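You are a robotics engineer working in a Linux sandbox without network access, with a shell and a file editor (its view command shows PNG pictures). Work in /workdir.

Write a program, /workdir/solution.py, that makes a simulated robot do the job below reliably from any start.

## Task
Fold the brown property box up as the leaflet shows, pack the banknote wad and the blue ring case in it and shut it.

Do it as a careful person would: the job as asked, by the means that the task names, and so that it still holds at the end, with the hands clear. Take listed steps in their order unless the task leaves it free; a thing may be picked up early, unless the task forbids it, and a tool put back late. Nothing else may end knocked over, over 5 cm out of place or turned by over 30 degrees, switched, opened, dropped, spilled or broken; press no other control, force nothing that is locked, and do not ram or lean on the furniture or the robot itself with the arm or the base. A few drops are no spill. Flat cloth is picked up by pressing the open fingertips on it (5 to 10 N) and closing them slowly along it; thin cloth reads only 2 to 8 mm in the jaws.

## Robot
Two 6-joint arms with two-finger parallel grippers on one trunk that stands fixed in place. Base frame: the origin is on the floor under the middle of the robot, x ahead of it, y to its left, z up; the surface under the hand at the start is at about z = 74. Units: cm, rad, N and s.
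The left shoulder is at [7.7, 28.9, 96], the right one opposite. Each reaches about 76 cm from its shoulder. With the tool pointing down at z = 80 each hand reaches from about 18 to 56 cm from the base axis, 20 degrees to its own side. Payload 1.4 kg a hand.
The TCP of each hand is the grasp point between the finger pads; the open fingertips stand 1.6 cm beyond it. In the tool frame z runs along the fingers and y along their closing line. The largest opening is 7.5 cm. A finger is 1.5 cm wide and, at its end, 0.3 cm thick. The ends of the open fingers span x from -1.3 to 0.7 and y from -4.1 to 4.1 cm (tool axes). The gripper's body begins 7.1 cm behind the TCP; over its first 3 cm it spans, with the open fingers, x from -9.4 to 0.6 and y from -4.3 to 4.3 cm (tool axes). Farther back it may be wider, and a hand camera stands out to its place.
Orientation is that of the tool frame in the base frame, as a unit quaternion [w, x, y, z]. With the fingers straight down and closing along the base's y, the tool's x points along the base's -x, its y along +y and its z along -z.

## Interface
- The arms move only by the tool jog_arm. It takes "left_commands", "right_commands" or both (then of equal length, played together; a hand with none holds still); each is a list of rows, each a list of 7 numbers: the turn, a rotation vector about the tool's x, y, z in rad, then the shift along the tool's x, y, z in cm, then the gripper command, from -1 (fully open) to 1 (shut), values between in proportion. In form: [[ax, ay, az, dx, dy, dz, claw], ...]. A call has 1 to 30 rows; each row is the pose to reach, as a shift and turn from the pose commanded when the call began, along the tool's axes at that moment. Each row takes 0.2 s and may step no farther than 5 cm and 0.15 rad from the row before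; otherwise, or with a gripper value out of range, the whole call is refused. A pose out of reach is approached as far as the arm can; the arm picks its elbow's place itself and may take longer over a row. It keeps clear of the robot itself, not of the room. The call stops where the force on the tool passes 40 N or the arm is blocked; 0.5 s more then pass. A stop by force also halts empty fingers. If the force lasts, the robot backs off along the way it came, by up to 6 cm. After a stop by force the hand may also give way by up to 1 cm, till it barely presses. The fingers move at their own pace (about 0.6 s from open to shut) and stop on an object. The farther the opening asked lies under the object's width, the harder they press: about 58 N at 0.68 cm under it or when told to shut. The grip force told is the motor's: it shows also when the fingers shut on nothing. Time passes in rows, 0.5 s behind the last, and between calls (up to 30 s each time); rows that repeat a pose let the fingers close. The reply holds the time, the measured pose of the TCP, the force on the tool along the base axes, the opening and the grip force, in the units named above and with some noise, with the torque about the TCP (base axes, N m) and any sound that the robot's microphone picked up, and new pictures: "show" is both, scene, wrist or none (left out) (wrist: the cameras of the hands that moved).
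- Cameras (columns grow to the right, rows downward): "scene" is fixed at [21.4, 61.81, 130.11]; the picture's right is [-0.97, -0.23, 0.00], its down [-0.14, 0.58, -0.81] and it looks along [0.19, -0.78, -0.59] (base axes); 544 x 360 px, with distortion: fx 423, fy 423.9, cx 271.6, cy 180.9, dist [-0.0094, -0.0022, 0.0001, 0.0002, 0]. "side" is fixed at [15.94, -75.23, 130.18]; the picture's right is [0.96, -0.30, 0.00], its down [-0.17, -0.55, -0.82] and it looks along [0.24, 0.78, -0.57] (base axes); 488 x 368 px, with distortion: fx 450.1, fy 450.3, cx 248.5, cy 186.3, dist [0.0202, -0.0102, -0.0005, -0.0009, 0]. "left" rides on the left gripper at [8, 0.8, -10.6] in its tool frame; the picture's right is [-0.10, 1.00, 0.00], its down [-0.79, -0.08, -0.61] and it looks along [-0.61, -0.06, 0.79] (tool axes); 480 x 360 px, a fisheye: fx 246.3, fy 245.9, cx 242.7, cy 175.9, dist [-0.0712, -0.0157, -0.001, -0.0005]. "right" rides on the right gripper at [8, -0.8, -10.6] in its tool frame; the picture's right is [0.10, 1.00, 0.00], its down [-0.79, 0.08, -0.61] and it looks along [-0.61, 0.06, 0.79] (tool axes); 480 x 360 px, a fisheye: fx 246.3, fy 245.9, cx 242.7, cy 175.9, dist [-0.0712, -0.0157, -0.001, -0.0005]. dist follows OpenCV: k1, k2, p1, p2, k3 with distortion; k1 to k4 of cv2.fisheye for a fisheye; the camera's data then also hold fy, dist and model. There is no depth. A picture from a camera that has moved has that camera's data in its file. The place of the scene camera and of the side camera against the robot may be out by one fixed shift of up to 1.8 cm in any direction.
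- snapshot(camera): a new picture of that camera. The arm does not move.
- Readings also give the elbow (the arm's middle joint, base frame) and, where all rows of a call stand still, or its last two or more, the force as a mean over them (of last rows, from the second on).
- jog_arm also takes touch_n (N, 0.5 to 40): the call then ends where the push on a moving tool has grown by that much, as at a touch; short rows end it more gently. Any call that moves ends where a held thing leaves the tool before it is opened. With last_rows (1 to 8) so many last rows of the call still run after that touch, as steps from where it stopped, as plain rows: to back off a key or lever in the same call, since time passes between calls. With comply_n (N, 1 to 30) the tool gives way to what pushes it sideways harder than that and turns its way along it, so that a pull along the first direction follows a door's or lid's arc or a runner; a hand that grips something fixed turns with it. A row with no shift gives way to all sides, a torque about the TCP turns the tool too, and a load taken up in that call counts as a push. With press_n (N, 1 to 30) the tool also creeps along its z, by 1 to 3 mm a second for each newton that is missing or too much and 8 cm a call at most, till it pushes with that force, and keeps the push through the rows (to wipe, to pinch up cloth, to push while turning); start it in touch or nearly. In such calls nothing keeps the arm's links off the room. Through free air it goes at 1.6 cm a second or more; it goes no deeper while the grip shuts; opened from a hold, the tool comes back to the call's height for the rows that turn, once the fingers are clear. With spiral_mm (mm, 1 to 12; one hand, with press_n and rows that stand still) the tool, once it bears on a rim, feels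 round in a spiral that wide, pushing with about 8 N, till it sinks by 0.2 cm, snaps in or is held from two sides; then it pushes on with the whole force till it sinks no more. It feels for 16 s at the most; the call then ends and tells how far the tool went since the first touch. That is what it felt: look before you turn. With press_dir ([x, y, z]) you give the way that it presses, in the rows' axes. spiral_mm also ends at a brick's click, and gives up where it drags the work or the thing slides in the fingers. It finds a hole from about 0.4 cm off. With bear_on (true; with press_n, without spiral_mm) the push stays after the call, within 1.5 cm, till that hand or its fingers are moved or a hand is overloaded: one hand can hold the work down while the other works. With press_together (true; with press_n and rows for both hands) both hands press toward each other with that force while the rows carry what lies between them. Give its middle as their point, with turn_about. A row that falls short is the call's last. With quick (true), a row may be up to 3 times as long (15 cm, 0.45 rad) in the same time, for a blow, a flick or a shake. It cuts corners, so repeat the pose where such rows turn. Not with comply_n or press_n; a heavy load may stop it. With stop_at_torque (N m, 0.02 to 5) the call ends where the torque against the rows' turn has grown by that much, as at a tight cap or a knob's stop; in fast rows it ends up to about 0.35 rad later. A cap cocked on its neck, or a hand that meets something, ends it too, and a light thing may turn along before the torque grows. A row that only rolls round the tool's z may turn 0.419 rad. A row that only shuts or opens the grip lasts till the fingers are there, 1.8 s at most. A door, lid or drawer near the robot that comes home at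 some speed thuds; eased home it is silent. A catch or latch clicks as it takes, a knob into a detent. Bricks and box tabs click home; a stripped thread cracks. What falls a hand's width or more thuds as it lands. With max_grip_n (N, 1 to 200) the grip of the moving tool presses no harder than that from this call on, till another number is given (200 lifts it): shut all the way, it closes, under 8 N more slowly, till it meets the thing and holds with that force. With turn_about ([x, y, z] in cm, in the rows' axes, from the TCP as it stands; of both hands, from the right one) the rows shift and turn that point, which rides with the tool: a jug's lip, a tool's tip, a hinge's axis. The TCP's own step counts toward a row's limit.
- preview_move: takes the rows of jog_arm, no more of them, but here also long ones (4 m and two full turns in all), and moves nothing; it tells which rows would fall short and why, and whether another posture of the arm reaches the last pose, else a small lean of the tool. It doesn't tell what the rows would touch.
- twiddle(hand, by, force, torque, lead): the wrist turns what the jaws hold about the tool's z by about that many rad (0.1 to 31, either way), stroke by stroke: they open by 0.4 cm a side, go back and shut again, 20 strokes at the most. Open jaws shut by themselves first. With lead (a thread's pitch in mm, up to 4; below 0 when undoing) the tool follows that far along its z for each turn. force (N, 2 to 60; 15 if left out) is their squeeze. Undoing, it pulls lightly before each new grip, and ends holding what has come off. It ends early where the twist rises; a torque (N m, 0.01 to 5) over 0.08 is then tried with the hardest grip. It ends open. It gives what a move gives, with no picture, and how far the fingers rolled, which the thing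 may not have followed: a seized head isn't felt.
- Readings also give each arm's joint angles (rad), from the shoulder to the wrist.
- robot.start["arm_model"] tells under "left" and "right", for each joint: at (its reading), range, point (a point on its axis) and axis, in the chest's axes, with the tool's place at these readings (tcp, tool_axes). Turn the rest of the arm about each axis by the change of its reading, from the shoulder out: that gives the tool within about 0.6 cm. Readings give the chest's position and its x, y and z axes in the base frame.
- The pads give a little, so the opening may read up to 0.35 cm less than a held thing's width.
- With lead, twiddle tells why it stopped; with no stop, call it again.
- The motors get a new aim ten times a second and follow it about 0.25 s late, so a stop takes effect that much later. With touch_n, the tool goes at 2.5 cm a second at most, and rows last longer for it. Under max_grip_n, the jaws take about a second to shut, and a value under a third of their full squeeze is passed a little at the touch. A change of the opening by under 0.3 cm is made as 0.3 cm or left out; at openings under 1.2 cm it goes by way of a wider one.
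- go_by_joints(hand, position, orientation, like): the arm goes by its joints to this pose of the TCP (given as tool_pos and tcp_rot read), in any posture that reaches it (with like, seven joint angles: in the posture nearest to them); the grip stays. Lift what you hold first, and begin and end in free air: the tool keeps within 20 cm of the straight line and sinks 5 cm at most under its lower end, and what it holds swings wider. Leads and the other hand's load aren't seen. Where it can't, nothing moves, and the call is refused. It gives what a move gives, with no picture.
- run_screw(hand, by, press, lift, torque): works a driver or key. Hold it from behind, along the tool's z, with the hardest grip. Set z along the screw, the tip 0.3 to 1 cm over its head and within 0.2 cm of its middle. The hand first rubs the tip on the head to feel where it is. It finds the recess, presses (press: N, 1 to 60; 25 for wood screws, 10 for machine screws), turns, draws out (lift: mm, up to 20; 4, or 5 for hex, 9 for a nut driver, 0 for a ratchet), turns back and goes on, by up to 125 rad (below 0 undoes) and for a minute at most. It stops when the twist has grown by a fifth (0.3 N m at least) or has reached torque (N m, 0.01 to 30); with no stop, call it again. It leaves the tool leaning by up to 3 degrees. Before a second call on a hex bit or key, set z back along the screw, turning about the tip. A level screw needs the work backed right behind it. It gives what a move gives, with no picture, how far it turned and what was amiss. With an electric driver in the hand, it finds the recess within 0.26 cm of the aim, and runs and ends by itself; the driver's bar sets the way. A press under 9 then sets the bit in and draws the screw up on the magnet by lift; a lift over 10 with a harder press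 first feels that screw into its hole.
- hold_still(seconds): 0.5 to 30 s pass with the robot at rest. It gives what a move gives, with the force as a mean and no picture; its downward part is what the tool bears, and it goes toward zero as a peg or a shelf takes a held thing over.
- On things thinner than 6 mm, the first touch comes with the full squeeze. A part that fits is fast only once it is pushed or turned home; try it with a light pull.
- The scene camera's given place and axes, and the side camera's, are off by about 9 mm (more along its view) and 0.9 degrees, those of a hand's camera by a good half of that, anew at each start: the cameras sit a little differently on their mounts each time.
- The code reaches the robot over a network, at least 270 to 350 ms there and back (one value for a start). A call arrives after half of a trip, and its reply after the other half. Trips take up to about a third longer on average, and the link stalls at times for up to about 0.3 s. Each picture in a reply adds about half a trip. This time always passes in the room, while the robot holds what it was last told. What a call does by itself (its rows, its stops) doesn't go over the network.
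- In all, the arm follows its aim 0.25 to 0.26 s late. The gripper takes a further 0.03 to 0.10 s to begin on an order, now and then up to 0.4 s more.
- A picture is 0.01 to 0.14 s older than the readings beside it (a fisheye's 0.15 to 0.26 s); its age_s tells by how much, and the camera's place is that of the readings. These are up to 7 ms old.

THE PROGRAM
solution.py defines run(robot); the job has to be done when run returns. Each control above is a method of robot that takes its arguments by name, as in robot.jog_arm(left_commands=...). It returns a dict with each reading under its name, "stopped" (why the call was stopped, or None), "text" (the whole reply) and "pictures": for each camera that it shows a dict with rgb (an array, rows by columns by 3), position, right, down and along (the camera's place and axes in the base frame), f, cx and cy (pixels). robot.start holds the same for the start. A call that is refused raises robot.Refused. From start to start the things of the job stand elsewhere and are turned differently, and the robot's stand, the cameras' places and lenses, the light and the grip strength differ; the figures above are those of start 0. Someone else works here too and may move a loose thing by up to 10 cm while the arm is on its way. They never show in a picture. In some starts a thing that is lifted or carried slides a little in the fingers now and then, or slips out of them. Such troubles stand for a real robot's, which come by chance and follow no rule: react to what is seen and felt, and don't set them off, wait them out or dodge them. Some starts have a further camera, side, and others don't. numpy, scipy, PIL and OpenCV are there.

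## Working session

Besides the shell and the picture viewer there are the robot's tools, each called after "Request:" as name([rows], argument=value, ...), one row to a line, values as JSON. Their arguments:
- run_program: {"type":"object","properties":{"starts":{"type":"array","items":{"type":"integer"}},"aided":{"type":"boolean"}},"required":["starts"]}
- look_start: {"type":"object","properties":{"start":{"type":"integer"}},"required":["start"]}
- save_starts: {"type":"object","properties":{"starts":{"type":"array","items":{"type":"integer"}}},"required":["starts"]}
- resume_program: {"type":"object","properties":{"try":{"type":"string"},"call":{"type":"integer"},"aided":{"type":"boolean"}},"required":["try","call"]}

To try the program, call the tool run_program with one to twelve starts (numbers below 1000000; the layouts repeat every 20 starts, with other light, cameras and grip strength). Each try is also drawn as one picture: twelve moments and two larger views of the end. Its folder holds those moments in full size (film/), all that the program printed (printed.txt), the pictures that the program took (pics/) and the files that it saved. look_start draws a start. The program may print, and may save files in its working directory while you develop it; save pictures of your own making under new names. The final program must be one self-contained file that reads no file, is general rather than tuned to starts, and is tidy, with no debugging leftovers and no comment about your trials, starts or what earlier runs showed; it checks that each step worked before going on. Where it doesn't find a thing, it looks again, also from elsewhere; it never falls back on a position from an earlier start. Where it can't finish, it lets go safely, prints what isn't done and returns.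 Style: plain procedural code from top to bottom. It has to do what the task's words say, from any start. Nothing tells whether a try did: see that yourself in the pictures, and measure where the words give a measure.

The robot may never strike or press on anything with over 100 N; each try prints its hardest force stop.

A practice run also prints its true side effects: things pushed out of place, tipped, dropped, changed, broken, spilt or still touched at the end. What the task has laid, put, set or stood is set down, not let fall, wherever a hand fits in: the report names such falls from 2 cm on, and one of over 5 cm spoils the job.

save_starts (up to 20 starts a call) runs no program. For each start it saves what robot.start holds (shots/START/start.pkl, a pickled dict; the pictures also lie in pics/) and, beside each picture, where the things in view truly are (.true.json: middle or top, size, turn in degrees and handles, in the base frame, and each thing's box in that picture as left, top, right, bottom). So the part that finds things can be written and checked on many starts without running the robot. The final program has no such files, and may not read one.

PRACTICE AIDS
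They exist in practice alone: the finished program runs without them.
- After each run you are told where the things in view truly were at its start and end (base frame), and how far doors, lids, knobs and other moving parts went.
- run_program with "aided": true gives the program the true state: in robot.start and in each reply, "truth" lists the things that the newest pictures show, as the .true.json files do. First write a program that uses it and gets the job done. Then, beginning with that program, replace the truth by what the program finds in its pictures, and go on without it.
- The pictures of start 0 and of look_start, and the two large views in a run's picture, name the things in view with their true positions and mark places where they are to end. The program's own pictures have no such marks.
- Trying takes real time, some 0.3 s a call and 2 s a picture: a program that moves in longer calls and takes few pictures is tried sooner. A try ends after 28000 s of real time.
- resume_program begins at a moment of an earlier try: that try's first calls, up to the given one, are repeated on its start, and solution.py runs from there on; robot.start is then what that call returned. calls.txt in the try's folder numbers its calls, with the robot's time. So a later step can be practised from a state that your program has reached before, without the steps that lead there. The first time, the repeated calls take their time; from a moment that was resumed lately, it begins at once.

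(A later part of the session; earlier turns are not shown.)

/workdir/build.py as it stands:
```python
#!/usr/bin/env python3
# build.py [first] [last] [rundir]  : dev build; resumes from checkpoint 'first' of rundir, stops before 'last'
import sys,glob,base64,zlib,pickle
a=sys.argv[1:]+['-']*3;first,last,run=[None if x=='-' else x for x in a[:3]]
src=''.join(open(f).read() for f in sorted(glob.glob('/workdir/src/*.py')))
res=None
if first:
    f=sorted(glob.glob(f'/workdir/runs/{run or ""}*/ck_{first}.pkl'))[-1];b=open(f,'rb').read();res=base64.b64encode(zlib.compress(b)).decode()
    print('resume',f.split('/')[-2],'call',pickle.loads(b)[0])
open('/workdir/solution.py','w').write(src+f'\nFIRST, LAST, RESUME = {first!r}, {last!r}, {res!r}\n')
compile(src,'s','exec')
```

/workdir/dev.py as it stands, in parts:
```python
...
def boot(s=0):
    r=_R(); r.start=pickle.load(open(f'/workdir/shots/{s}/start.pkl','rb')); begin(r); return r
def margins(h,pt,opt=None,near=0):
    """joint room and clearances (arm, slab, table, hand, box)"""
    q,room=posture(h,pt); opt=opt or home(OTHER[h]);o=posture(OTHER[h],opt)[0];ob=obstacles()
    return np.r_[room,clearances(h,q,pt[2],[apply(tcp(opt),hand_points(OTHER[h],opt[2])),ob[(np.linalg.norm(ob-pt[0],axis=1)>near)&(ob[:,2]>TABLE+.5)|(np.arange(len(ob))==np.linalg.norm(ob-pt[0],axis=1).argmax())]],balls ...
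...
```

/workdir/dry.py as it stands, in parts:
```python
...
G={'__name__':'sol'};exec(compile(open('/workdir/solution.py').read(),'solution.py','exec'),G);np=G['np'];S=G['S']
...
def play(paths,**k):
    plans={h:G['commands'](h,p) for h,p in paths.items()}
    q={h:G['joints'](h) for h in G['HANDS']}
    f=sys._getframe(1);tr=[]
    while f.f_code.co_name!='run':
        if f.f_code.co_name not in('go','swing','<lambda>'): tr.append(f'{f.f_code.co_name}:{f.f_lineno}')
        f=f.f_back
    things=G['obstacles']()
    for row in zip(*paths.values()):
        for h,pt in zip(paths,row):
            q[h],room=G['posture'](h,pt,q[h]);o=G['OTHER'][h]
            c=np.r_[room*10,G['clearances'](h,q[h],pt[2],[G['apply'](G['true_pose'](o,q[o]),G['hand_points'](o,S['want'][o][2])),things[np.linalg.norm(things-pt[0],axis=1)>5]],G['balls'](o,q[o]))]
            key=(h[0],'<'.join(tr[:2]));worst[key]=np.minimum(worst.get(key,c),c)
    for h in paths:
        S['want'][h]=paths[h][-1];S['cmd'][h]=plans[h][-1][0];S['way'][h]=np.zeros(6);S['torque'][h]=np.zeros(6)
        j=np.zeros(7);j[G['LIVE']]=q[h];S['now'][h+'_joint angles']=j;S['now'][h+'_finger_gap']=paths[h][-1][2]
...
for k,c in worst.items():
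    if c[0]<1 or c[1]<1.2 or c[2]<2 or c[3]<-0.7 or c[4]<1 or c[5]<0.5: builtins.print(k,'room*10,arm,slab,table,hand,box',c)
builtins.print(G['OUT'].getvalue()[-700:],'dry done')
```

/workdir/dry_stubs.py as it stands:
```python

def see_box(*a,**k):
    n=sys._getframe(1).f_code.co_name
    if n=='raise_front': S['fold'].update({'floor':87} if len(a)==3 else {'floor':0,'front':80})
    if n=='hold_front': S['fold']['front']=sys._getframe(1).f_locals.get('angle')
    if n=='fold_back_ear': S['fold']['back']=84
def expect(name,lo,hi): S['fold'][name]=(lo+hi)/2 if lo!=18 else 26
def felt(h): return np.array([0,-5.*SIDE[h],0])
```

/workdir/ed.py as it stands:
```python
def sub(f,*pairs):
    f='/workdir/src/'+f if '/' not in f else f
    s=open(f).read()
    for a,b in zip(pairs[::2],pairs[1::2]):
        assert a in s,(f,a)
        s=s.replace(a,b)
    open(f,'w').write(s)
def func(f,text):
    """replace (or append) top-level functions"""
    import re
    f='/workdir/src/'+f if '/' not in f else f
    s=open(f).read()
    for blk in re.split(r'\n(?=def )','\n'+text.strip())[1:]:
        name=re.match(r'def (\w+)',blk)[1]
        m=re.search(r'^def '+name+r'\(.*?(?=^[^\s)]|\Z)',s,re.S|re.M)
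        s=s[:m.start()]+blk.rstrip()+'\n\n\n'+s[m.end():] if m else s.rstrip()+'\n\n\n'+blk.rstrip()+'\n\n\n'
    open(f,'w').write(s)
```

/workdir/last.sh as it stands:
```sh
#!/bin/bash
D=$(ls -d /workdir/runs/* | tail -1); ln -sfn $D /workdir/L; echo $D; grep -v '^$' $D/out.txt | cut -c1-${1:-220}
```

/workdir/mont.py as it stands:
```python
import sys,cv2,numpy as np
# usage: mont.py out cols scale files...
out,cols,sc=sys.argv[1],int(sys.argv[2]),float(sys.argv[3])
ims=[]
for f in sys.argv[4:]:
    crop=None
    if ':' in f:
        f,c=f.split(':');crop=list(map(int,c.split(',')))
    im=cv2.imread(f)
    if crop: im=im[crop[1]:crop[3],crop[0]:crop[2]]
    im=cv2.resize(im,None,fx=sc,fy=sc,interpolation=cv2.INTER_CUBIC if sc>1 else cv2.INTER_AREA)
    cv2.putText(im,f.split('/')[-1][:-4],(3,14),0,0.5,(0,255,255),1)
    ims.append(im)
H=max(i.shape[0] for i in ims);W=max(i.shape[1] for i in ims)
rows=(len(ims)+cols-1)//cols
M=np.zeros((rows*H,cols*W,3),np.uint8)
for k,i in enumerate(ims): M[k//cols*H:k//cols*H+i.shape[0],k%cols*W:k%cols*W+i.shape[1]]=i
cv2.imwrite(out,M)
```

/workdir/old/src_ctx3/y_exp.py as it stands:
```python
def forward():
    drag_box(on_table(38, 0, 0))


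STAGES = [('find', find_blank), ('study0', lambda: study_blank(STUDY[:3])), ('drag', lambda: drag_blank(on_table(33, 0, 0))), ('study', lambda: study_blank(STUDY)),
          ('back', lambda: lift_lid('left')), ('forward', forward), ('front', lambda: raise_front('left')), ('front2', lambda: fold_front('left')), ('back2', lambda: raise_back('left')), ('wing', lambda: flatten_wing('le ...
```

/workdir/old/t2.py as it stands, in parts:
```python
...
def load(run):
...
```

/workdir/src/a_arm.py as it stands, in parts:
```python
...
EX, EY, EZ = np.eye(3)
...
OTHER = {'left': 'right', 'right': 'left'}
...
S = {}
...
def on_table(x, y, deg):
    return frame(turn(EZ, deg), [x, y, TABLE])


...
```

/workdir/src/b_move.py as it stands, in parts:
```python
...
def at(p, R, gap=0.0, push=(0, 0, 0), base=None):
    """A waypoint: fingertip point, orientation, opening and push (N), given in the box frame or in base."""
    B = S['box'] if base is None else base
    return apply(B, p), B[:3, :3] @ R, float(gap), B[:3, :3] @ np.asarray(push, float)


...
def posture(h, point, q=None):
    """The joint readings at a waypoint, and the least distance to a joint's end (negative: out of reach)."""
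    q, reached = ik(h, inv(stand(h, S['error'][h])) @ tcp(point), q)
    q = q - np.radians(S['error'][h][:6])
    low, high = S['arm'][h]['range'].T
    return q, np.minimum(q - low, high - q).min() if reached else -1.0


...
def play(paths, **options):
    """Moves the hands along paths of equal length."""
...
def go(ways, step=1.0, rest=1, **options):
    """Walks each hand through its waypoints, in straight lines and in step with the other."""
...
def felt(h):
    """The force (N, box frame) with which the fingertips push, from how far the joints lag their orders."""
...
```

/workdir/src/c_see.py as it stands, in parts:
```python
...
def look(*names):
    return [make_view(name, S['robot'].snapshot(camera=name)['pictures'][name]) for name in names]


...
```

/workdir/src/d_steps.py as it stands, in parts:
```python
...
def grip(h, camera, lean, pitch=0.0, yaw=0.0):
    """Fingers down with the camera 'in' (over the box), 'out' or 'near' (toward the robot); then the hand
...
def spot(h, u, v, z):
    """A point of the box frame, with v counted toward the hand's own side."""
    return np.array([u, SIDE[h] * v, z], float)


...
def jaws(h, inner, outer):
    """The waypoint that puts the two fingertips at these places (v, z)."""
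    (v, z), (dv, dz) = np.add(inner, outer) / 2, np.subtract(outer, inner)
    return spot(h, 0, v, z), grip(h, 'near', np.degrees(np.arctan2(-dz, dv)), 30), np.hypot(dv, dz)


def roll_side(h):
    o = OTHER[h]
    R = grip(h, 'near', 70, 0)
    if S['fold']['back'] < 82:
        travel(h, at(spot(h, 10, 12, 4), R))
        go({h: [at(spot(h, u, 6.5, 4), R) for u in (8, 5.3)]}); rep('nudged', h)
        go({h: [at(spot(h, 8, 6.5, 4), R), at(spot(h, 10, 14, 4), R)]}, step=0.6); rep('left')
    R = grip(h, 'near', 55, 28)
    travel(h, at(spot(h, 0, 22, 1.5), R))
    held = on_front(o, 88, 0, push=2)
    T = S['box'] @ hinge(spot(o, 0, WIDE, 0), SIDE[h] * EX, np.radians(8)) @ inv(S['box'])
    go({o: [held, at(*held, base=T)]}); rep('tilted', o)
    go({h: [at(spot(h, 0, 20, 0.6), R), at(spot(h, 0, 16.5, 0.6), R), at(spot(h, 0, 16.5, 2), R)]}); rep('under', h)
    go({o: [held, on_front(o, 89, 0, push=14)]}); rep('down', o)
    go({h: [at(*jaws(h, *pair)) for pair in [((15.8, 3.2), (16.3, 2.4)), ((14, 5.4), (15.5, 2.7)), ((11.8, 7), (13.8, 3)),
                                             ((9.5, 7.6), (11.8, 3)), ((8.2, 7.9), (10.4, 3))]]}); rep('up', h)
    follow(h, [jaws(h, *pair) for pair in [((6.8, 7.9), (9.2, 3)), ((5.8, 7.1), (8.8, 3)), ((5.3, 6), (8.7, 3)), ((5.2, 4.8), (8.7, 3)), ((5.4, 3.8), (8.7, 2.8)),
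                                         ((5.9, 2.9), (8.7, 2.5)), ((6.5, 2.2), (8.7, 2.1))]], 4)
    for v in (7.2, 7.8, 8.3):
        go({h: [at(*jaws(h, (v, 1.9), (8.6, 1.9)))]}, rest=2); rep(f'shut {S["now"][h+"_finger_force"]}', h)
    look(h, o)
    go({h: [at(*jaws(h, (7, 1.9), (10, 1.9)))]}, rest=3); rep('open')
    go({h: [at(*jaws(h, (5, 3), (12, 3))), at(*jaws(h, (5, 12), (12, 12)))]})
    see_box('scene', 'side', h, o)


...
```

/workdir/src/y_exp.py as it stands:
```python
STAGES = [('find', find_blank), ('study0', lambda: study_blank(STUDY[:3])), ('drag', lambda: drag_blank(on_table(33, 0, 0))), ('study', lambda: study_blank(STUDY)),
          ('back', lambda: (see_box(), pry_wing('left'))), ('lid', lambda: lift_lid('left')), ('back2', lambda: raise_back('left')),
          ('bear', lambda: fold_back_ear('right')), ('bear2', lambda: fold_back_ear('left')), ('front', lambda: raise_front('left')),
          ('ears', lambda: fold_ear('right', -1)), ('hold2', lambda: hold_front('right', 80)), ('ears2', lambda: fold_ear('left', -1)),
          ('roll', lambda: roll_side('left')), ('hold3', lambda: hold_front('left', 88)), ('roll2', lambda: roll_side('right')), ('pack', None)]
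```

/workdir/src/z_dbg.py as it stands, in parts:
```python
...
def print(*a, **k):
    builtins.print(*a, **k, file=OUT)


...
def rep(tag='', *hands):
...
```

```bash
cd /workdir && ./last.sh 200 | tail -14; ls L/pics | grep png
```

```text
[238] f [0.  7.  4.5] err [ 0.29 -0.15  0.49] g4.55/0.0 F[ 0.4 -1.9 -2. ] LT=58.4
[239] f [0.   6.95 3.9 ] err [ 0.24 -0.24  0.35] g4.11/0.2 F[ 1.6 -2.7 -4.4] LI=11.5 LT=82.2
[240] f [0.   7.05 3.3 ] err [ 0.16 -0.29  0.22] g3.43/0.1 F[ 1.  -1.4 -3.7] LI=19.1 LT=94.2
[241] f [0.  7.3 2.7] err [ 0.   -0.35  0.06] g2.86/0.1 F[ 0.6 -0.6 -2.7] LBE=93 LI=38.3 LT=96.5
[242] f [0.   7.6  2.15] err [-0.13 -0.36  0.01] g2.16/0.3 F[ 0.8 -0.1 -2.6] back=85.4 LBE=89.9 LFE=92.2 LI=54.4 LO=89.5 LT=98.9
[243] shut 9.9 LFE=90.1 LI=63.7 | l tip [-0.09  7.61  2.02] err [-0.09 -0.29  0.12] gap 1.53
[244] >> ['stopped in row 3 (left hand): the held thing left the tool; the commanded pose is now the measured one']
[245] shut 0.1 box [37.3, 0.4, 74.1] y-1 t0 back=84.4 LI=104 LT=73.8 | l tip [0.22 7.94 2.24] err [ 0.22 -0.26  0.34] gap 0.86
[246] shut 30.3 box [37.3, 0.4, 74.1] y0 t0 LI=107 | l tip [0.1  8.05 2.08] err [ 0.1  -0.4   0.18] gap 0.6
[249] open LI=87.4 LO=88.4 LT=72.9
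[254] see LBE=86.2 LI=58.9 LO=51.9 LT=54.7
[254] after roll 
[254] == before hold3
[254] cpu 1.0
273_left.png
294_left.png
295_right.png
299_scene.png
300_side.png
301_left.png
302_right.png
```

```bash
cd /workdir && python3 mont.py m.png 2 1.6 L/pics/294_left.png L/pics/295_right.png L/pics/301_left.png L/pics/299_scene.png:60,60,440,360
```

```text
(no output)
```

View /workdir/m.png

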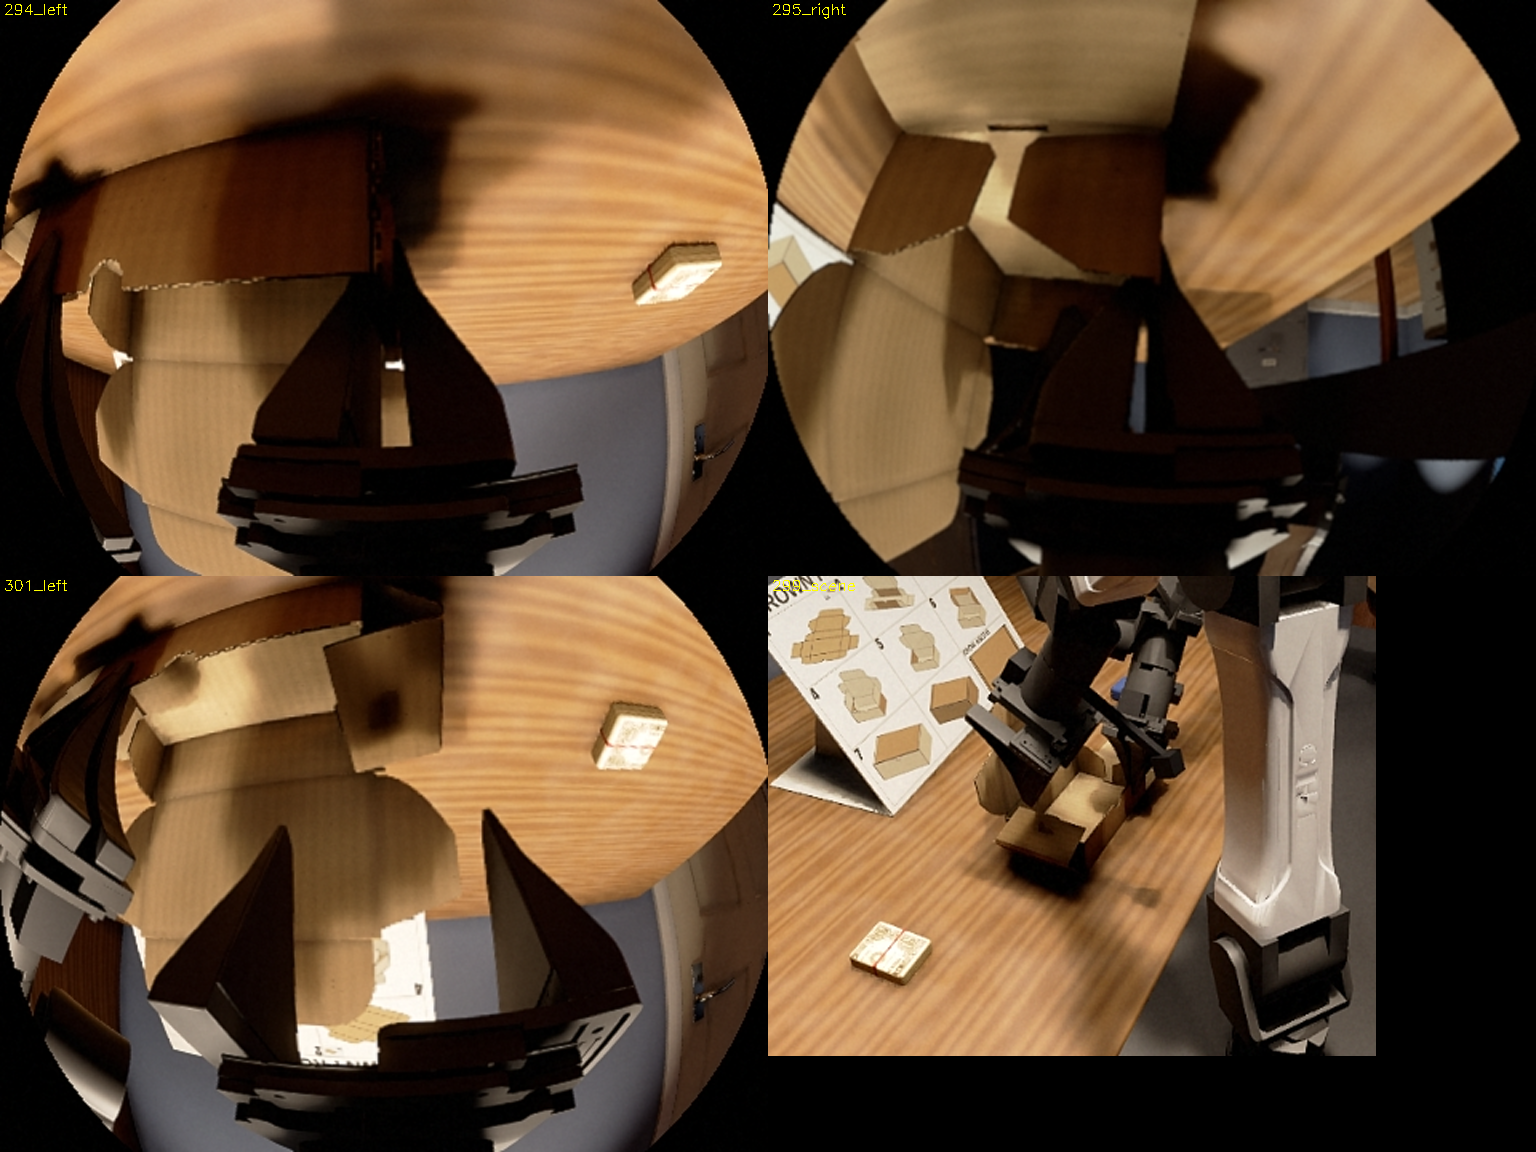

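```bash
cd /workdir
cat > /tmp/e.py <<'EOF'
from ed import *
sub('d_steps.py',"""    for v in (7.2, 7.8, 8.3):
        go({h: [at(*jaws(h, (v, 1.9), (8.6, 1.9)))]}, rest=2); rep(f'shut {S["now"][h+"_finger_force"]}', h)
    look(h, o)
""","""

def seat_tab(h):
    o = OTHER[h]
    p, R, _ = jaws(h, (8, 2), (8.7, 2))
    go({h: [at(p, R, 0)]}, rest=6, max_grip_n=12); rep(f'shut {S["now"][h+"_finger_force"]}', h)
    for f in (8, 16, 24, 30):
        go({h: [at(p, R, 0, -f * EZ)]}, rest=2); rep(f'push {f} {S["now"][h+"_finger_force"]} {felt(h)}', h)
    go({h: [at(p, R, 0)]}, rest=2); rep(f'off', h)
    look(h, o)
""")
sub('y_exp.py',"('hold3'","('seat', lambda: seat_tab('left')), ('hold3'","('pack'","('seat2', lambda: seat_tab('right')), ('pack'")
EOF
PYTHONPATH=. python3 /tmp/e.py && ./build.py roll hold3 044
```

```text
resume 044_start13 call 227
```

Request:
resume_program(try="044_start13", call=227, aided=true)

```text
start 13: the program ran to its end; ended at 478 s after 18 calls; force stops 0; side effects: property box front is still touched; property box left side is still touched; property box left inner is still touched; picture: runs/048_start13/film.png
truly, at the start (base frame, cm): brown property box middle [31.1, -2.1, 74.1], turned -105.0 degrees; banknote wad middle [44.8, 27.8, 74.9], turned 92.0 degrees; brown property box inside top [31.5, -2.2, 74.2], turned -105.0 degrees; blue ring case middle [43.9, -28.7, 75.2], turned 85.0 degrees; brown property box right back ear middle [35.4, -14.0, 74.1], turned to 0.0 degrees (shut 90.0, open 0.0); brown property box right lid wing middle [42.9, -15.1, 74.1], turned to 0.0 degrees (shut 90.0, open 0.0); brown property box right inner wall middle [26.9, -18.0, 74.1], turned to -0.0 degrees (shut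 90.0, open 0.0); brown property box right wall top middle [27.6, -15.5, 74.1], turned to -0.0 degrees (shut 90.0, open 0.0); brown property box right outer wall middle [28.3, -12.8, 74.1], turned to -0.0 degrees (shut 90.0, open 0.0); brown property box left front ear middle [26.8, 9.8, 74.1], turned to -0.0 degrees (shut 90.0, open 0.0); brown property box left outer wall middle [33.9, 8.7, 74.1], turned to -0.0 degrees (shut 90.0, open 0.0); brown property box left wall top middle [34.6, 11.3, 74.1], turned to -0.0 degrees (shut 90.0, open 0.0); brown property box back wall middle [38.2, -3.9, 74.1], turned to -0.0 degrees (shut 90.0, open 0.0); brown property box lid middle [45.2, -5.8, 74.1], turned to -0.0 degrees (shut 90.0, open 0.0); brown property box front wall middle [24.0, -0.2, 74.1], turned to 0.0 degrees (shut 90.0, open 0.0); brown property box left inner wall middle [35.3, 13.9, 74.1], turned to -0.0 degrees (shut 90.0, open 0.0)
truly, at the end (base frame, cm): brown property box middle [37.2, 0.4, 74.1], turned -90.0 degrees; banknote wad middle [44.9, 27.8, 74.9], turned 92.0 degrees; brown property box inside top [37.6, 0.4, 74.2], turned -90.0 degrees; blue ring case middle [43.9, -28.7, 75.2], turned 85.0 degrees; brown property box left inner wall middle [37.2, 7.9, 76.7], turned to 64.8 degrees (shut 90.0, open 0.0); brown property box left outer wall middle [37.2, 9.0, 76.6], turned to 89.1 degrees (shut 90.0, open 0.0); brown property box left wall top middle [37.2, 8.8, 79.1], turned to 98.6 degrees (shut 90.0, open 0.0); brown property box left front ear middle [34.4, 8.8, 76.4], turned to 89.4 degrees (shut 90.0, open 0.0); brown property box right front ear middle [34.3, -7.7, 76.4], turned to 96.8 degrees (shut 90.0, open 0.0); brown property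 box left back ear middle [40.2, 8.7, 76.6], turned to 89.3 degrees (shut 90.0, open 0.0); brown property box front wall middle [32.3, 0.4, 76.6], turned to 89.4 degrees (shut 90.0, open 0.0); brown property box right back ear middle [40.1, -7.7, 76.6], turned to 95.8 degrees (shut 90.0, open 0.0); brown property box right outer wall middle [37.1, -10.7, 74.1], turned to 1.1 degrees (shut 90.0, open 0.0); brown property box left lid wing middle [42.8, 9.9, 83.9], turned to -0.1 degrees (shut 90.0, open 0.0); brown property box back wall middle [42.2, 0.4, 76.6], turned to 85.6 degrees (shut 90.0, open 0.0); brown property box right wall top middle [37.1, -13.4, 74.2], turned to 0.1 degrees (shut 90.0, open 0.0)
truly, parts that move: brown property box right back ear turns from 90 (shut) to 0 (open) degrees: 0 at the start, 0 to 95.8 on the way, 95.8 at the end; brown property box right lid wing turns from 90 (shut) to 0 (open) degrees: 0 at the start, 0 to 0.7 on the way, 0.7 at the end; brown property box right inner wall turns from 90 (shut) to 0 (open) degrees: -0 at the start, -0 to 0.3 on the way, 0.3 at the end; brown property box right wall top turns from 90 (shut) to 0 (open) degrees: -0 at the start, -0 to 0.1 on the way, 0.1 at the end; brown property box right outer wall turns from 90 (shut) to 0 (open) degrees: -0 at the start, -0 to 7.3 on the way, 1.1 at the end; brown property box left front ear turns from 90 (shut) to 0 (open) degrees: -0 at the start, -0 to 97.3 on the way, 89.4 at the end; brown property box left outer wall turns from 90 (shut) to 0 (open) degrees: -0 at the start, -0 to 90.7 on the way, 89.1 at the end; brown property box left wall top turns from 90 (shut) to 0 (open) degrees: -0 at the start, -0 to 100.6 on the way, 98.6 at the end
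```

```bash
cd /workdir && ./last.sh 200 | tail -16
```

```text
[234] down box [37.2, 0.4, 74.1] y0 t0 front=89.4 LI=7.4 LO=13.9 LT=8.1 RO=0.9 | r tip [-4.68 -4.33  2.52] err [ 0.22 -0.33  0.05] gap 0.16
[235] up LI=5.4 LO=89.4 LT=6.2 | l tip [0.27 9.33 5.48] err [0.27 0.03 0.03] gap 5.49
[236] f [0.   8.   5.45] err [ 0.28  0.29 -0.16] g5.46/0.1 F[ 0.8 -2.9 -1.1] LI=12.6 LO=90.7 LT=16.9
[237] f [0.   7.3  5.05] err [0.22 0.08 0.15] g5.17/0.1 F[ 0.2 -2.1 -1.2] LFE=97.3 LT=39.9
[238] f [0.  7.  4.5] err [ 0.23 -0.15  0.35] g4.55/0.1 F[-0.2 -1.  -0.7] LT=59.9
[239] f [0.   6.95 3.9 ] err [ 0.23 -0.23  0.41] g3.82/0.7 F[ 2.1 -3.1 -4.5] LFE=96.4 LI=11.1 LT=83.6
[240] f [0.   7.05 3.3 ] err [ 0.2  -0.38  0.34] g3.43/0.2 F[ 1.  -1.5 -3.5] LI=18.2 LT=93.9
[241] f [0.  7.3 2.7] err [ 0.05 -0.31 -0.02] g2.81/0.1 F[ 0.  -0.3 -2.2] LBE=92.5 LI=40.9 LT=96.5
[242] f [0.   7.6  2.15] err [-0.06 -0.31 -0.  ] g2.21/0.7 F[-0.1  0.4 -1.8] back=85.7 LBE=90.3 LFE=93.3 LI=51.2 LT=101
[242] after roll 
[242] == before seat
[243] shut 7.1 LBE=89.3 LFE=89.4 LI=64.7 LO=89.2 LT=98.7 | l tip [0.04 7.65 2.13] err [ 0.04 -0.7   0.13] gap 1.51
[244] push 8 7.4 [ 0.11  1.24 -7.21]  | l tip [0.04 7.47 2.14] err [ 0.04 -0.88  0.14] gap 1.48
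[245] >> ["left hand out of reach, approached as far as the arm can: row 2 (row 2: the arm would meet the robot's body; short by 0.4 cm and 0.017 rad)"]
play:318 < go:342 < seat_tab:995 < <lambda>:1151 Failed('a move was cut short')
[245] cpu 0.9
```

```bash
cd /workdir && python3 - <<'EOF'
s=open('dry.py').read()
s=s.replace("""    for row in zip(*paths.values()):
        for h,pt in zip(paths,row):""","""    qc={h:G['ik'](h,S['cmd'][h],q[h])[0] for h in q}
    for i,row in enumerate(zip(*paths.values())):
        for h,pt in zip(paths,row):""")
s=s.replace("""            key=(h[0]""","""            qc[h]=G['ik'](h,plans[h][i][0],qc[h])[0]
            c[[1,2,4]]=np.minimum(c[[1,2,4]],G['clearances'](h,qc[h],pt[2],[G['apply'](G['true_pose'](o,qc[o]),G['hand_points'](o,S['want'][o][2]))],G['balls'](o,qc[o]))[[0,1,3]])
            key=(h[0]""")
s=s.replace("    if c[0]<1 or","    if os.environ.get('ALL') or c[0]<1 or")
open('dry.py','w').write(s)
EOF
./build.py seat hold3 048; ALL=1 ./dry.py; python3 -c "
import pickle
L=pickle.load(open('L/log.pkl','rb'));print(L[-1]['text'][:900])"
```

```text
resume 048_start13 call 242
('l', 'seat_tab:993') room*10,arm,slab,table,hand,box [7.65 5.01 3.56 1.38 4.96 1.23]
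('l', 'seat_tab:995') room*10,arm,slab,table,hand,box [ 7.94  5.01 -1.33  1.7   4.96  1.23]
('l', 'seat_tab:996') room*10,arm,slab,table,hand,box [ 7.94  5.01 -1.33  1.7   4.96  1.23]
('l', 'seat_tab:998') room*10,arm,slab,table,hand,box [7.89 5.08 4.   1.6  5.03 1.29]
('l', 'seat_tab:999') room*10,arm,slab,table,hand,box [7.94 5.23 4.   2.15 3.77 2.88]
 dry done
t: 478.3
left_tool_pos: [35.52, 7.17, 78.25]
left_tcp_rot: [0.273, -0.017, 0.961, -0.039]
left_force: [-0.9, -0.5, 15.2]
left_ft_torque: [-0.02, 0.05, -0.04]
left_finger_gap: 1.48
left_finger_force: 7.7
left_joint angles: [0.721, 0.412, 0.0, 2.25, 0.002, 1.874, 0.684]
left_elbow: [15.38, 21.72, 120.21]
left hand out of reach, approached as far as the arm can: row 2 (row 2: the arm would meet the robot's body; short by 0.4 cm and 0.017 rad)
right_tool_pos: [31.98, -5.22, 77.74]
right_tcp_rot: [0.199, -0.659, 0.688, 0.23]
right_force: [-3.3, -0.8, 16.8]
right_ft_torque: [-0.2, -0.12, -0.08]
right_finger_gap: 0.16
right_finger_force: 58.9
right_joint angles: [0.613, 0.449, 0.0, 2.217, 0.115, 1.059, -0.82]
right_elbow: [17.01, -22.3, 119.79]
left joints allow a turn about the tool's z of: [2.967, -1.396]
chest position: [-0.04, -0.03, 96.01]
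chest axes: [[1.0, 0.0, 0.0003], [0.0, 1.0, 0.0001
```

```bash
cd /workdir && cat > /tmp/e.py <<'EOF'
from ed import *
sub('d_steps.py',"""    return spot(h, 0, v, z), grip(h, 'near', np.degrees(np.arctan2(-dz, dv)), 30), np.hypot(dv, dz)""",
"""    return spot(h, -1.5, v, z), grip(h, 'near', np.degrees(np.arctan2(-dz, dv)), 16), np.hypot(dv, dz)""",
"""    p, R, _ = jaws(h, (8, 2), (8.7, 2))
    go({h: [at(p, R, 0)]}, rest=6, max_grip_n=12); rep(f'shut {S["now"][h+"_finger_force"]}', h)
    for f in (8, 16, 24, 30):
""","""    p, R, _ = jaws(h, (7.9, 2), (8.7, 2))
    go({h: [at(p, R, 0)]}, rest=4); rep(f'shut {S["now"][h+"_finger_force"]}', h)
    go({h: [at(p, R, 0)]}, rest=6, max_grip_n=12); rep(f'shut {S["now"][h+"_finger_force"]}', h)
    for f in (8, 14, 20, 26):
""")
EOF
PYTHONPATH=. python3 /tmp/e.py && ./build.py roll hold3 044 && ./dry.py
```

```text
resume 044_start13 call 227
('l', 'roll_side:975') room*10,arm,slab,table,hand,box [ 3.21 15.79 14.45  2.47 13.96  0.  ]
('l', 'roll_side:976') room*10,arm,slab,table,hand,box [ 3.2  16.11 14.99  2.47 14.34  0.  ]
('l', 'seat_tab:996') room*10,arm,slab,table,hand,box [ 9.74  4.26 -0.01  1.83  4.63  2.66]
('l', 'seat_tab:997') room*10,arm,slab,table,hand,box [9.74 4.26 0.65 1.83 4.63 2.66]
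 dry done
```

Request:
resume_program(try="044_start13", call=227, aided=true)

```text
start 13: the program ran to its end; ended at 495 s after 30 calls; force stops 0; side effects: property box front is still touched; picture: runs/049_start13/film.png
truly, at the start (base frame, cm): brown property box middle [31.1, -2.1, 74.1], turned -105.0 degrees; banknote wad middle [44.8, 27.8, 74.9], turned 92.0 degrees; brown property box inside top [31.5, -2.2, 74.2], turned -105.0 degrees; blue ring case middle [43.9, -28.7, 75.2], turned 85.0 degrees; brown property box right back ear middle [35.4, -14.0, 74.1], turned to 0.0 degrees (shut 90.0, open 0.0); brown property box right lid wing middle [42.9, -15.1, 74.1], turned to 0.0 degrees (shut 90.0, open 0.0); brown property box right inner wall middle [26.9, -18.0, 74.1], turned to -0.0 degrees (shut 90.0, open 0.0); brown property box right wall top middle [27.6, -15.5, 74.1], turned to -0.0 degrees (shut 90.0, open 0.0); brown property box right outer wall middle [28.3, -12.8, 74.1], turned to -0.0 degrees (shut 90.0, open 0.0); brown property box left front ear middle [26.8, 9.8, 74.1], turned to -0.0 degrees (shut 90.0, open 0.0); brown property box left outer wall middle [33.9, 8.7, 74.1], turned to -0.0 degrees (shut 90.0, open 0.0); brown property box left wall top middle [34.6, 11.3, 74.1], turned to -0.0 degrees (shut 90.0, open 0.0); brown property box back wall middle [38.2, -3.9, 74.1], turned to -0.0 degrees (shut 90.0, open 0.0); brown property box lid middle [45.2, -5.8, 74.1], turned to -0.0 degrees (shut 90.0, open 0.0); brown property box front wall middle [24.0, -0.2, 74.1], turned to 0.0 degrees (shut 90.0, open 0.0); brown property box left inner wall middle [35.3, 13.9, 74.1], turned to -0.0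 degrees (shut 90.0, open 0.0)
truly, at the end (base frame, cm): brown property box middle [37.3, 0.4, 74.1], turned -91.0 degrees; banknote wad middle [44.9, 27.8, 74.9], turned 92.0 degrees; brown property box inside top [37.7, 0.4, 74.2], turned -91.0 degrees; blue ring case middle [43.9, -28.7, 75.2], turned 85.0 degrees; brown property box right front ear middle [34.3, -7.7, 76.5], turned to 96.8 degrees (shut 90.0, open 0.0); brown property box front wall middle [32.4, 0.4, 76.6], turned to 89.2 degrees (shut 90.0, open 0.0); brown property box left inner wall middle [37.4, 9.8, 79.8], turned to 41.6 degrees (shut 90.0, open 0.0); brown property box right outer wall middle [37.1, -10.7, 74.1], turned to 1.0 degrees (shut 90.0, open 0.0); brown property box right back ear middle [40.2, -7.8, 76.6], turned to 95.8 degrees (shut 90.0, open 0.0); brown property box left lid wing middle [43.1, 9.9, 83.9], turned to -0.1 degrees (shut 90.0, open 0.0); brown property box left wall top middle [37.4, 12.0, 78.3], turned to 55.0 degrees (shut 90.0, open 0.0); brown property box right wall top middle [37.1, -13.5, 74.2], turned to 0.1 degrees (shut 90.0, open 0.0); brown property box left front ear middle [34.5, 8.8, 76.5], turned to 89.3 degrees (shut 90.0, open 0.0); brown property box back wall middle [42.3, 0.3, 76.6], turned to 84.5 degrees (shut 90.0, open 0.0); brown property box left outer wall middle [37.4, 10.5, 76.1], turned to 51.6 degrees (shut 90.0, open 0.0); brown property box left back ear middle [40.4, 8.8, 76.6], turned to 86.9 degrees (shut 90.0, open 0.0)
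truly, parts that move: brown property box right back ear turns from 90 (shut) to 0 (open) degrees: 0 at the start, 0 to 95.8 on the way, 95.8 at the end; brown property box right lid wing turns from 90 (shut) to 0 (open) degrees: 0 at the start, 0 to 0.7 on the way, 0.7 at the end; brown property box right inner wall turns from 90 (shut) to 0 (open) degrees: -0 at the start, -0 to 0.3 on the way, 0.3 at the end; brown property box right wall top turns from 90 (shut) to 0 (open) degrees: -0 at the start, -0 to 0.1 on the way, 0.1 at the end; brown property box right outer wall turns from 90 (shut) to 0 (open) degrees: -0 at the start, -0 to 7.4 on the way, 1 at the end; brown property box left front ear turns from 90 (shut) to 0 (open) degrees: -0 at the start, -0 to 97 on the way, 89.3 at the end; brown property box left outer wall turns from 90 (shut) to 0 (open) degrees: -0 at the start, -0 to 90.7 on the way, 51.6 at the end; brown property box left wall top turns from 90 (shut) to 0 (open) degrees: -0 at the start, -0 to 101.1 on the way, 55 at the end
```

```bash
cd /workdir && ./last.sh 200 | tail -20
```

```text
[237] f [-1.5   7.3   5.05] err [0.04 0.11 0.12] g5.23/0.1 F[ 0.4 -2.2 -1. ] LT=37.3
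[238] f [-1.5  7.   4.5] err [ 0.12 -0.01  0.2 ] g4.68/0.1 F[ 1.2 -2.7 -2.4] LT=58.8
[239] f [-1.5   6.95  3.9 ] err [ 0.21 -0.23  0.28] g3.85/0.3 F[ 0.7 -1.5 -2.6] LI=10.7 LO=89.8 LT=83.5
[240] f [-1.5   7.05  3.3 ] err [ 0.13 -0.25  0.24] g3.43/0.0 F[ 0.8 -1.2 -3.7] LI=16.8 LT=94.1
[241] f [-1.5  7.3  2.7] err [ 0.2  -0.34  0.12] g2.78/0.1 F[ 0.8 -0.7 -3.9] LBE=92.6 LI=34.6 LT=98.2
[242] f [-1.5   7.6   2.15] err [ 0.14 -0.35  0.03] g2.18/0.3 F[ 0.2  0.3 -2.5] back=85.8 LBE=90.6 LFE=93.7 LI=49.5 LT=101
[242] after roll 
[242] == before seat
[243] shut 59.3 back=84.6 LBE=89.3 LFE=89.4 LI=70.2 LT=94.7 | l tip [-1.29  7.66  2.18] err [ 0.21 -0.64  0.18] gap 1.3
[244] shut 13.5  | l tip [-1.3   7.67  2.17] err [ 0.2  -0.63  0.17] gap 1.33
[245] push 8 13.8 [ 0.45  0.73 -8.89]  | l tip [-1.25  7.56  2.18] err [ 0.25 -0.74  0.18] gap 1.33
[246] push 14 13.8 [  0.73   0.57 -15.73] LI=71.1 | l tip [-1.26  7.49  2.19] err [ 0.24 -0.81  0.19] gap 1.33
[247] push 20 13.9 [  0.77   0.53 -22.14]  | l tip [-1.25  7.32  2.21] err [ 0.25 -0.98  0.21] gap 1.33
[248] push 26 14.2 [  0.14   0.9  -26.46]  | l tip [-1.42  7.42  1.94] err [ 0.08 -0.88 -0.06] gap 1.33
[249] off LI=72.5 LT=92.7 | l tip [-1.27  7.67  2.16] err [ 0.23 -0.63  0.16] gap 1.33
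[252] open box [37.3, 0.4, 74.1] y-1 t0 LI=64.8 LO=88.9
[257] see LBE=86.9 LI=41.6 LO=51.6 LT=55
[257] after seat 
[257] == before hold3
[257] cpu 1.19
```

```bash
cd /workdir && cat > /tmp/e.py <<'EOF'
from ed import *
func('d_steps.py','''
def seat_tab(h):
    o = OTHER[h]
    def point(v, lean, gap, push=0, z=1.1):
        return at(spot(h, -1.5, v, z), grip(h, 'near', lean, 16), gap, -push * EZ)
    def show(t): rep(f'{t} {S["now"][h+"_finger_force"]} {felt(h).round(1)} {S["now"][h+"_ft_torque"]}', h)
    go({h: [point(7.9, -7, 2.8)]}); show('low')
    go({h: [point(7.9, -7, 0)]}, rest=5, max_grip_n=8); show('shut')
    for v, lean, push in ((7.9, -2, 0), (8.1, 3, 0), (8.2, 6, 0), (8.35, 0, 0), (8.5, -4, 6), (8.6, -8, 10), (8.7, -12, 10), (8.35, 0, 0)):
        go({h: [point(v, lean, 0, push)]}, step=0.3, rest=2); show(f'{lean}')
    look(h, o)
    go({h: [at(*jaws(h, (7, 1.9), (10, 1.9)))]}, rest=3, max_grip_n=200); rep('open')
    go({h: [at(*jaws(h, (5, 3), (12, 3))), at(*jaws(h, (5, 12), (12, 12)))]})
    see_box('scene', 'side', h, o)
''')
EOF
PYTHONPATH=. python3 /tmp/e.py && ./build.py seat hold3 049 && ./dry.py
```

```text
resume 049_start13 call 242
('l', 'seat_tab:998') room*10,arm,slab,table,hand,box [8.89 0.57 3.08 0.88 2.   2.14]
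 dry done
```

Request:
resume_program(try="049_start13", call=242, aided=true)

```text
start 13: the program ran to its end; ended at 502 s after 18 calls; force stops 0; side effects: property box front is still touched; picture: runs/050_start13/film.png
truly, at the start (base frame, cm): brown property box middle [31.1, -2.1, 74.1], turned -105.0 degrees; banknote wad middle [44.8, 27.8, 74.9], turned 92.0 degrees; brown property box inside top [31.5, -2.2, 74.2], turned -105.0 degrees; blue ring case middle [43.9, -28.7, 75.2], turned 85.0 degrees; brown property box right back ear middle [35.4, -14.0, 74.1], turned to 0.0 degrees (shut 90.0, open 0.0); brown property box right lid wing middle [42.9, -15.1, 74.1], turned to 0.0 degrees (shut 90.0, open 0.0); brown property box right inner wall middle [26.9, -18.0, 74.1], turned to -0.0 degrees (shut 90.0, open 0.0); brown property box right wall top middle [27.6, -15.5, 74.1], turned to -0.0 degrees (shut 90.0, open 0.0); brown property box right outer wall middle [28.3, -12.8, 74.1], turned to -0.0 degrees (shut 90.0, open 0.0); brown property box left front ear middle [26.8, 9.8, 74.1], turned to -0.0 degrees (shut 90.0, open 0.0); brown property box left outer wall middle [33.9, 8.7, 74.1], turned to -0.0 degrees (shut 90.0, open 0.0); brown property box left wall top middle [34.6, 11.3, 74.1], turned to -0.0 degrees (shut 90.0, open 0.0); brown property box back wall middle [38.2, -3.9, 74.1], turned to -0.0 degrees (shut 90.0, open 0.0); brown property box lid middle [45.2, -5.8, 74.1], turned to -0.0 degrees (shut 90.0, open 0.0); brown property box front wall middle [24.0, -0.2, 74.1], turned to 0.0 degrees (shut 90.0, open 0.0); brown property box left inner wall middle [35.3, 13.9, 74.1], turned to -0.0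 degrees (shut 90.0, open 0.0)
truly, at the end (base frame, cm): brown property box middle [37.2, 0.4, 74.1], turned -90.0 degrees; banknote wad middle [44.9, 27.8, 74.9], turned 92.0 degrees; brown property box inside top [37.6, 0.4, 74.2], turned -90.0 degrees; blue ring case middle [43.9, -28.7, 75.2], turned 85.0 degrees; brown property box right front ear middle [34.4, -7.7, 76.5], turned to 96.8 degrees (shut 90.0, open 0.0); brown property box front wall middle [32.3, 0.5, 76.6], turned to 89.4 degrees (shut 90.0, open 0.0); brown property box right back ear middle [40.0, -7.7, 76.5], turned to 95.7 degrees (shut 90.0, open 0.0); brown property box left lid wing middle [42.6, 10.0, 84.0], turned to -0.1 degrees (shut 90.0, open 0.0); brown property box right outer wall middle [37.1, -10.7, 74.1], turned to 0.9 degrees (shut 90.0, open 0.0); brown property box left wall top middle [37.3, 8.8, 79.1], turned to 84.8 degrees (shut 90.0, open 0.0); brown property box right wall top middle [37.1, -13.4, 74.2], turned to 0.1 degrees (shut 90.0, open 0.0); brown property box left inner wall middle [37.3, 8.5, 76.7], turned to 94.3 degrees (shut 90.0, open 0.0); brown property box back wall middle [42.2, 0.4, 76.6], turned to 88.0 degrees (shut 90.0, open 0.0); brown property box left outer wall middle [37.3, 9.0, 76.6], turned to 89.4 degrees (shut 90.0, open 0.0); brown property box lid middle [42.5, 0.4, 83.8], turned to -1.5 degrees (shut 90.0, open 0.0); brown property box left back ear middle [40.1, 8.8, 76.5], turned to 89.4 degrees (shut 90.0, open 0.0)
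truly, parts that move: brown property box right back ear turns from 90 (shut) to 0 (open) degrees: 0 at the start, 0 to 95.8 on the way, 95.7 at the end; brown property box right lid wing turns from 90 (shut) to 0 (open) degrees: 0 at the start, 0 to 0.7 on the way, 0.7 at the end; brown property box right inner wall turns from 90 (shut) to 0 (open) degrees: -0 at the start, -0 to 0.3 on the way, 0.3 at the end; brown property box right wall top turns from 90 (shut) to 0 (open) degrees: -0 at the start, -0 to 0.1 on the way, 0.1 at the end; brown property box right outer wall turns from 90 (shut) to 0 (open) degrees: -0 at the start, -0 to 7.4 on the way, 0.9 at the end; brown property box left front ear turns from 90 (shut) to 0 (open) degrees: -0 at the start, -0 to 97 on the way, 89.4 at the end; brown property box left outer wall turns from 90 (shut) to 0 (open) degrees: -0 at the start, -0 to 90.7 on the way, 89.4 at the end; brown property box left wall top turns from 90 (shut) to 0 (open) degrees: -0 at the start, -0 to 101.4 on the way, 84.8 at the end
```

```bash
cd /workdir && ./last.sh 200 | tail -20
```

```text
/workdir/runs/050_start13
[242] == before seat
[243] low 0.5 [ 0.3  0.7 -0.7] [-0.13, -0.02, -0.08] box [37.2, 0.4, 74.1] y-1 t0 back=85.9 front=89.2 LBE=89.4 LFE=92.6 LI=53.4 LO=89.9 LT=101 RBE=95.8 RFE=96.8 RO=0.9 | l tip [-1.26  7.29  1.3 ] err
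[244] shut 28.9 [ 0.2 -0.8 -2.1] [-0.91, -0.12, -0.12] box [37.3, 0.3, 74.1] y-1 t0 back=84 LFE=90 LI=102 LT=78.5 | l tip [-1.23  8.14  1.32] err [0.27 0.24 0.22] gap 0.88
[245] -2 9.6 [ 0.5 -0.6 -2.3] [-0.16, -0.03, 0.01] LI=107 LT=72.9 | l tip [-1.24  7.82  1.36] err [ 0.26 -0.08  0.26] gap 0.62
[246] 3 10.6 [ 0.4 -0.7 -2.5] [0.23, 0.0, 0.0]  | l tip [-1.18  7.89  1.39] err [ 0.32 -0.21  0.29] gap 0.65
[247] 6 11.4 [ 0.6 -0.8 -2.6] [0.43, -0.03, -0.03] box [37.3, 0.4, 74.1] y-1 t0 LT=70.9 | l tip [-1.2   7.87  1.38] err [ 0.3  -0.33  0.28] gap 0.81
[248] 0 5.2 [-0.3  0.4 -0.1] [-0.01, -0.02, -0.09] LI=104 LT=76.3 | l tip [-1.23  8.03  1.28] err [ 0.27 -0.32  0.18] gap 0.65
[249] -4 6.1 [ 0.   0.6 -6.1] [-0.07, -0.03, -0.11] LI=99.3 LT=81.2 | l tip [-1.22  7.95  1.26] err [ 0.28 -0.55  0.16] gap 0.65
[250] >> ['heard: click']
[250] -8 9.6 [  0.4   0.5 -10.3] [-0.35, 0.0, -0.05] LI=93.2 LT=87.3 | l tip [-1.29  8.01  1.21] err [ 0.21 -0.59  0.11] gap 0.83
[251] -12 7.9 [-0.1  0.6 -8.3] [-0.33, 0.13, -0.07]  | l tip [-1.28  8.11  1.21] err [ 0.22 -0.59  0.11] gap 1.07
[252] 0 7.7 [-0.7  1.   3.5] [-0.12, -0.02, 0.06] box [37.2, 0.4, 74.1] y0 t0 back=87.1 LI=95.2 LT=85.3 | l tip [-1.59  8.09  0.57] err [-0.09 -0.26 -0.53] gap 0.62
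[255] open LI=94.3
[260] see back=88 lid=-1.5
[260] after seat 
[260] == before hold3
[260] cpu 0.49
```

```bash
cd /workdir
cat > /tmp/k.py <<'EOF'
from dev import *
boot(13)
print(S['arm']['left']['range'].T)
for x0 in (35,38,42):
  S['box']=on_table(x0,0,0)
  for lean in (50,60,70,80,90):
    out=[]
    for phi in (96,75,60,50,40,30,20):
        R=grip('left','out',lean,90-phi); p=np.array([4.86-5*np.cos(np.radians(phi)),5.2,5.15+5*np.sin(np.radians(phi))])
        m=margins('left',at(p,R,0)); q=posture('left',at(p,R,0))[0]
        lo,hi=S['arm']['left']['range'].T
        out.append(f'{phi}:{m[0]:.2f}(j{np.minimum(q-lo,hi-q).argmin()}) s{m[2]:.0f} t{m[3]:.1f}')
    print(x0,lean,*out,sep=' | ')
EOF
PYTHONPATH=. python3 /tmp/k.py
```

```text
Traceback (most recent call last):
  File "/tmp/k.py", line 1, in <module>
    from dev import *
  File "/workdir/dev.py", line 3, in <module>
    exec(''.join(open(f).read() for f in sorted(_g.glob('/workdir/src/[a-y]*.py'))))
    ~~~~^^^^^^^^^^^^^^^^^^^^^^^^^^^^^^^^^^^^^^^^^^^^^^^^^^^^^^^^^^^^^^^^^^^^^^^^^^^^
  File "<string>", line 9, in <module>
ModuleNotFoundError: No module named 'cv2'
```

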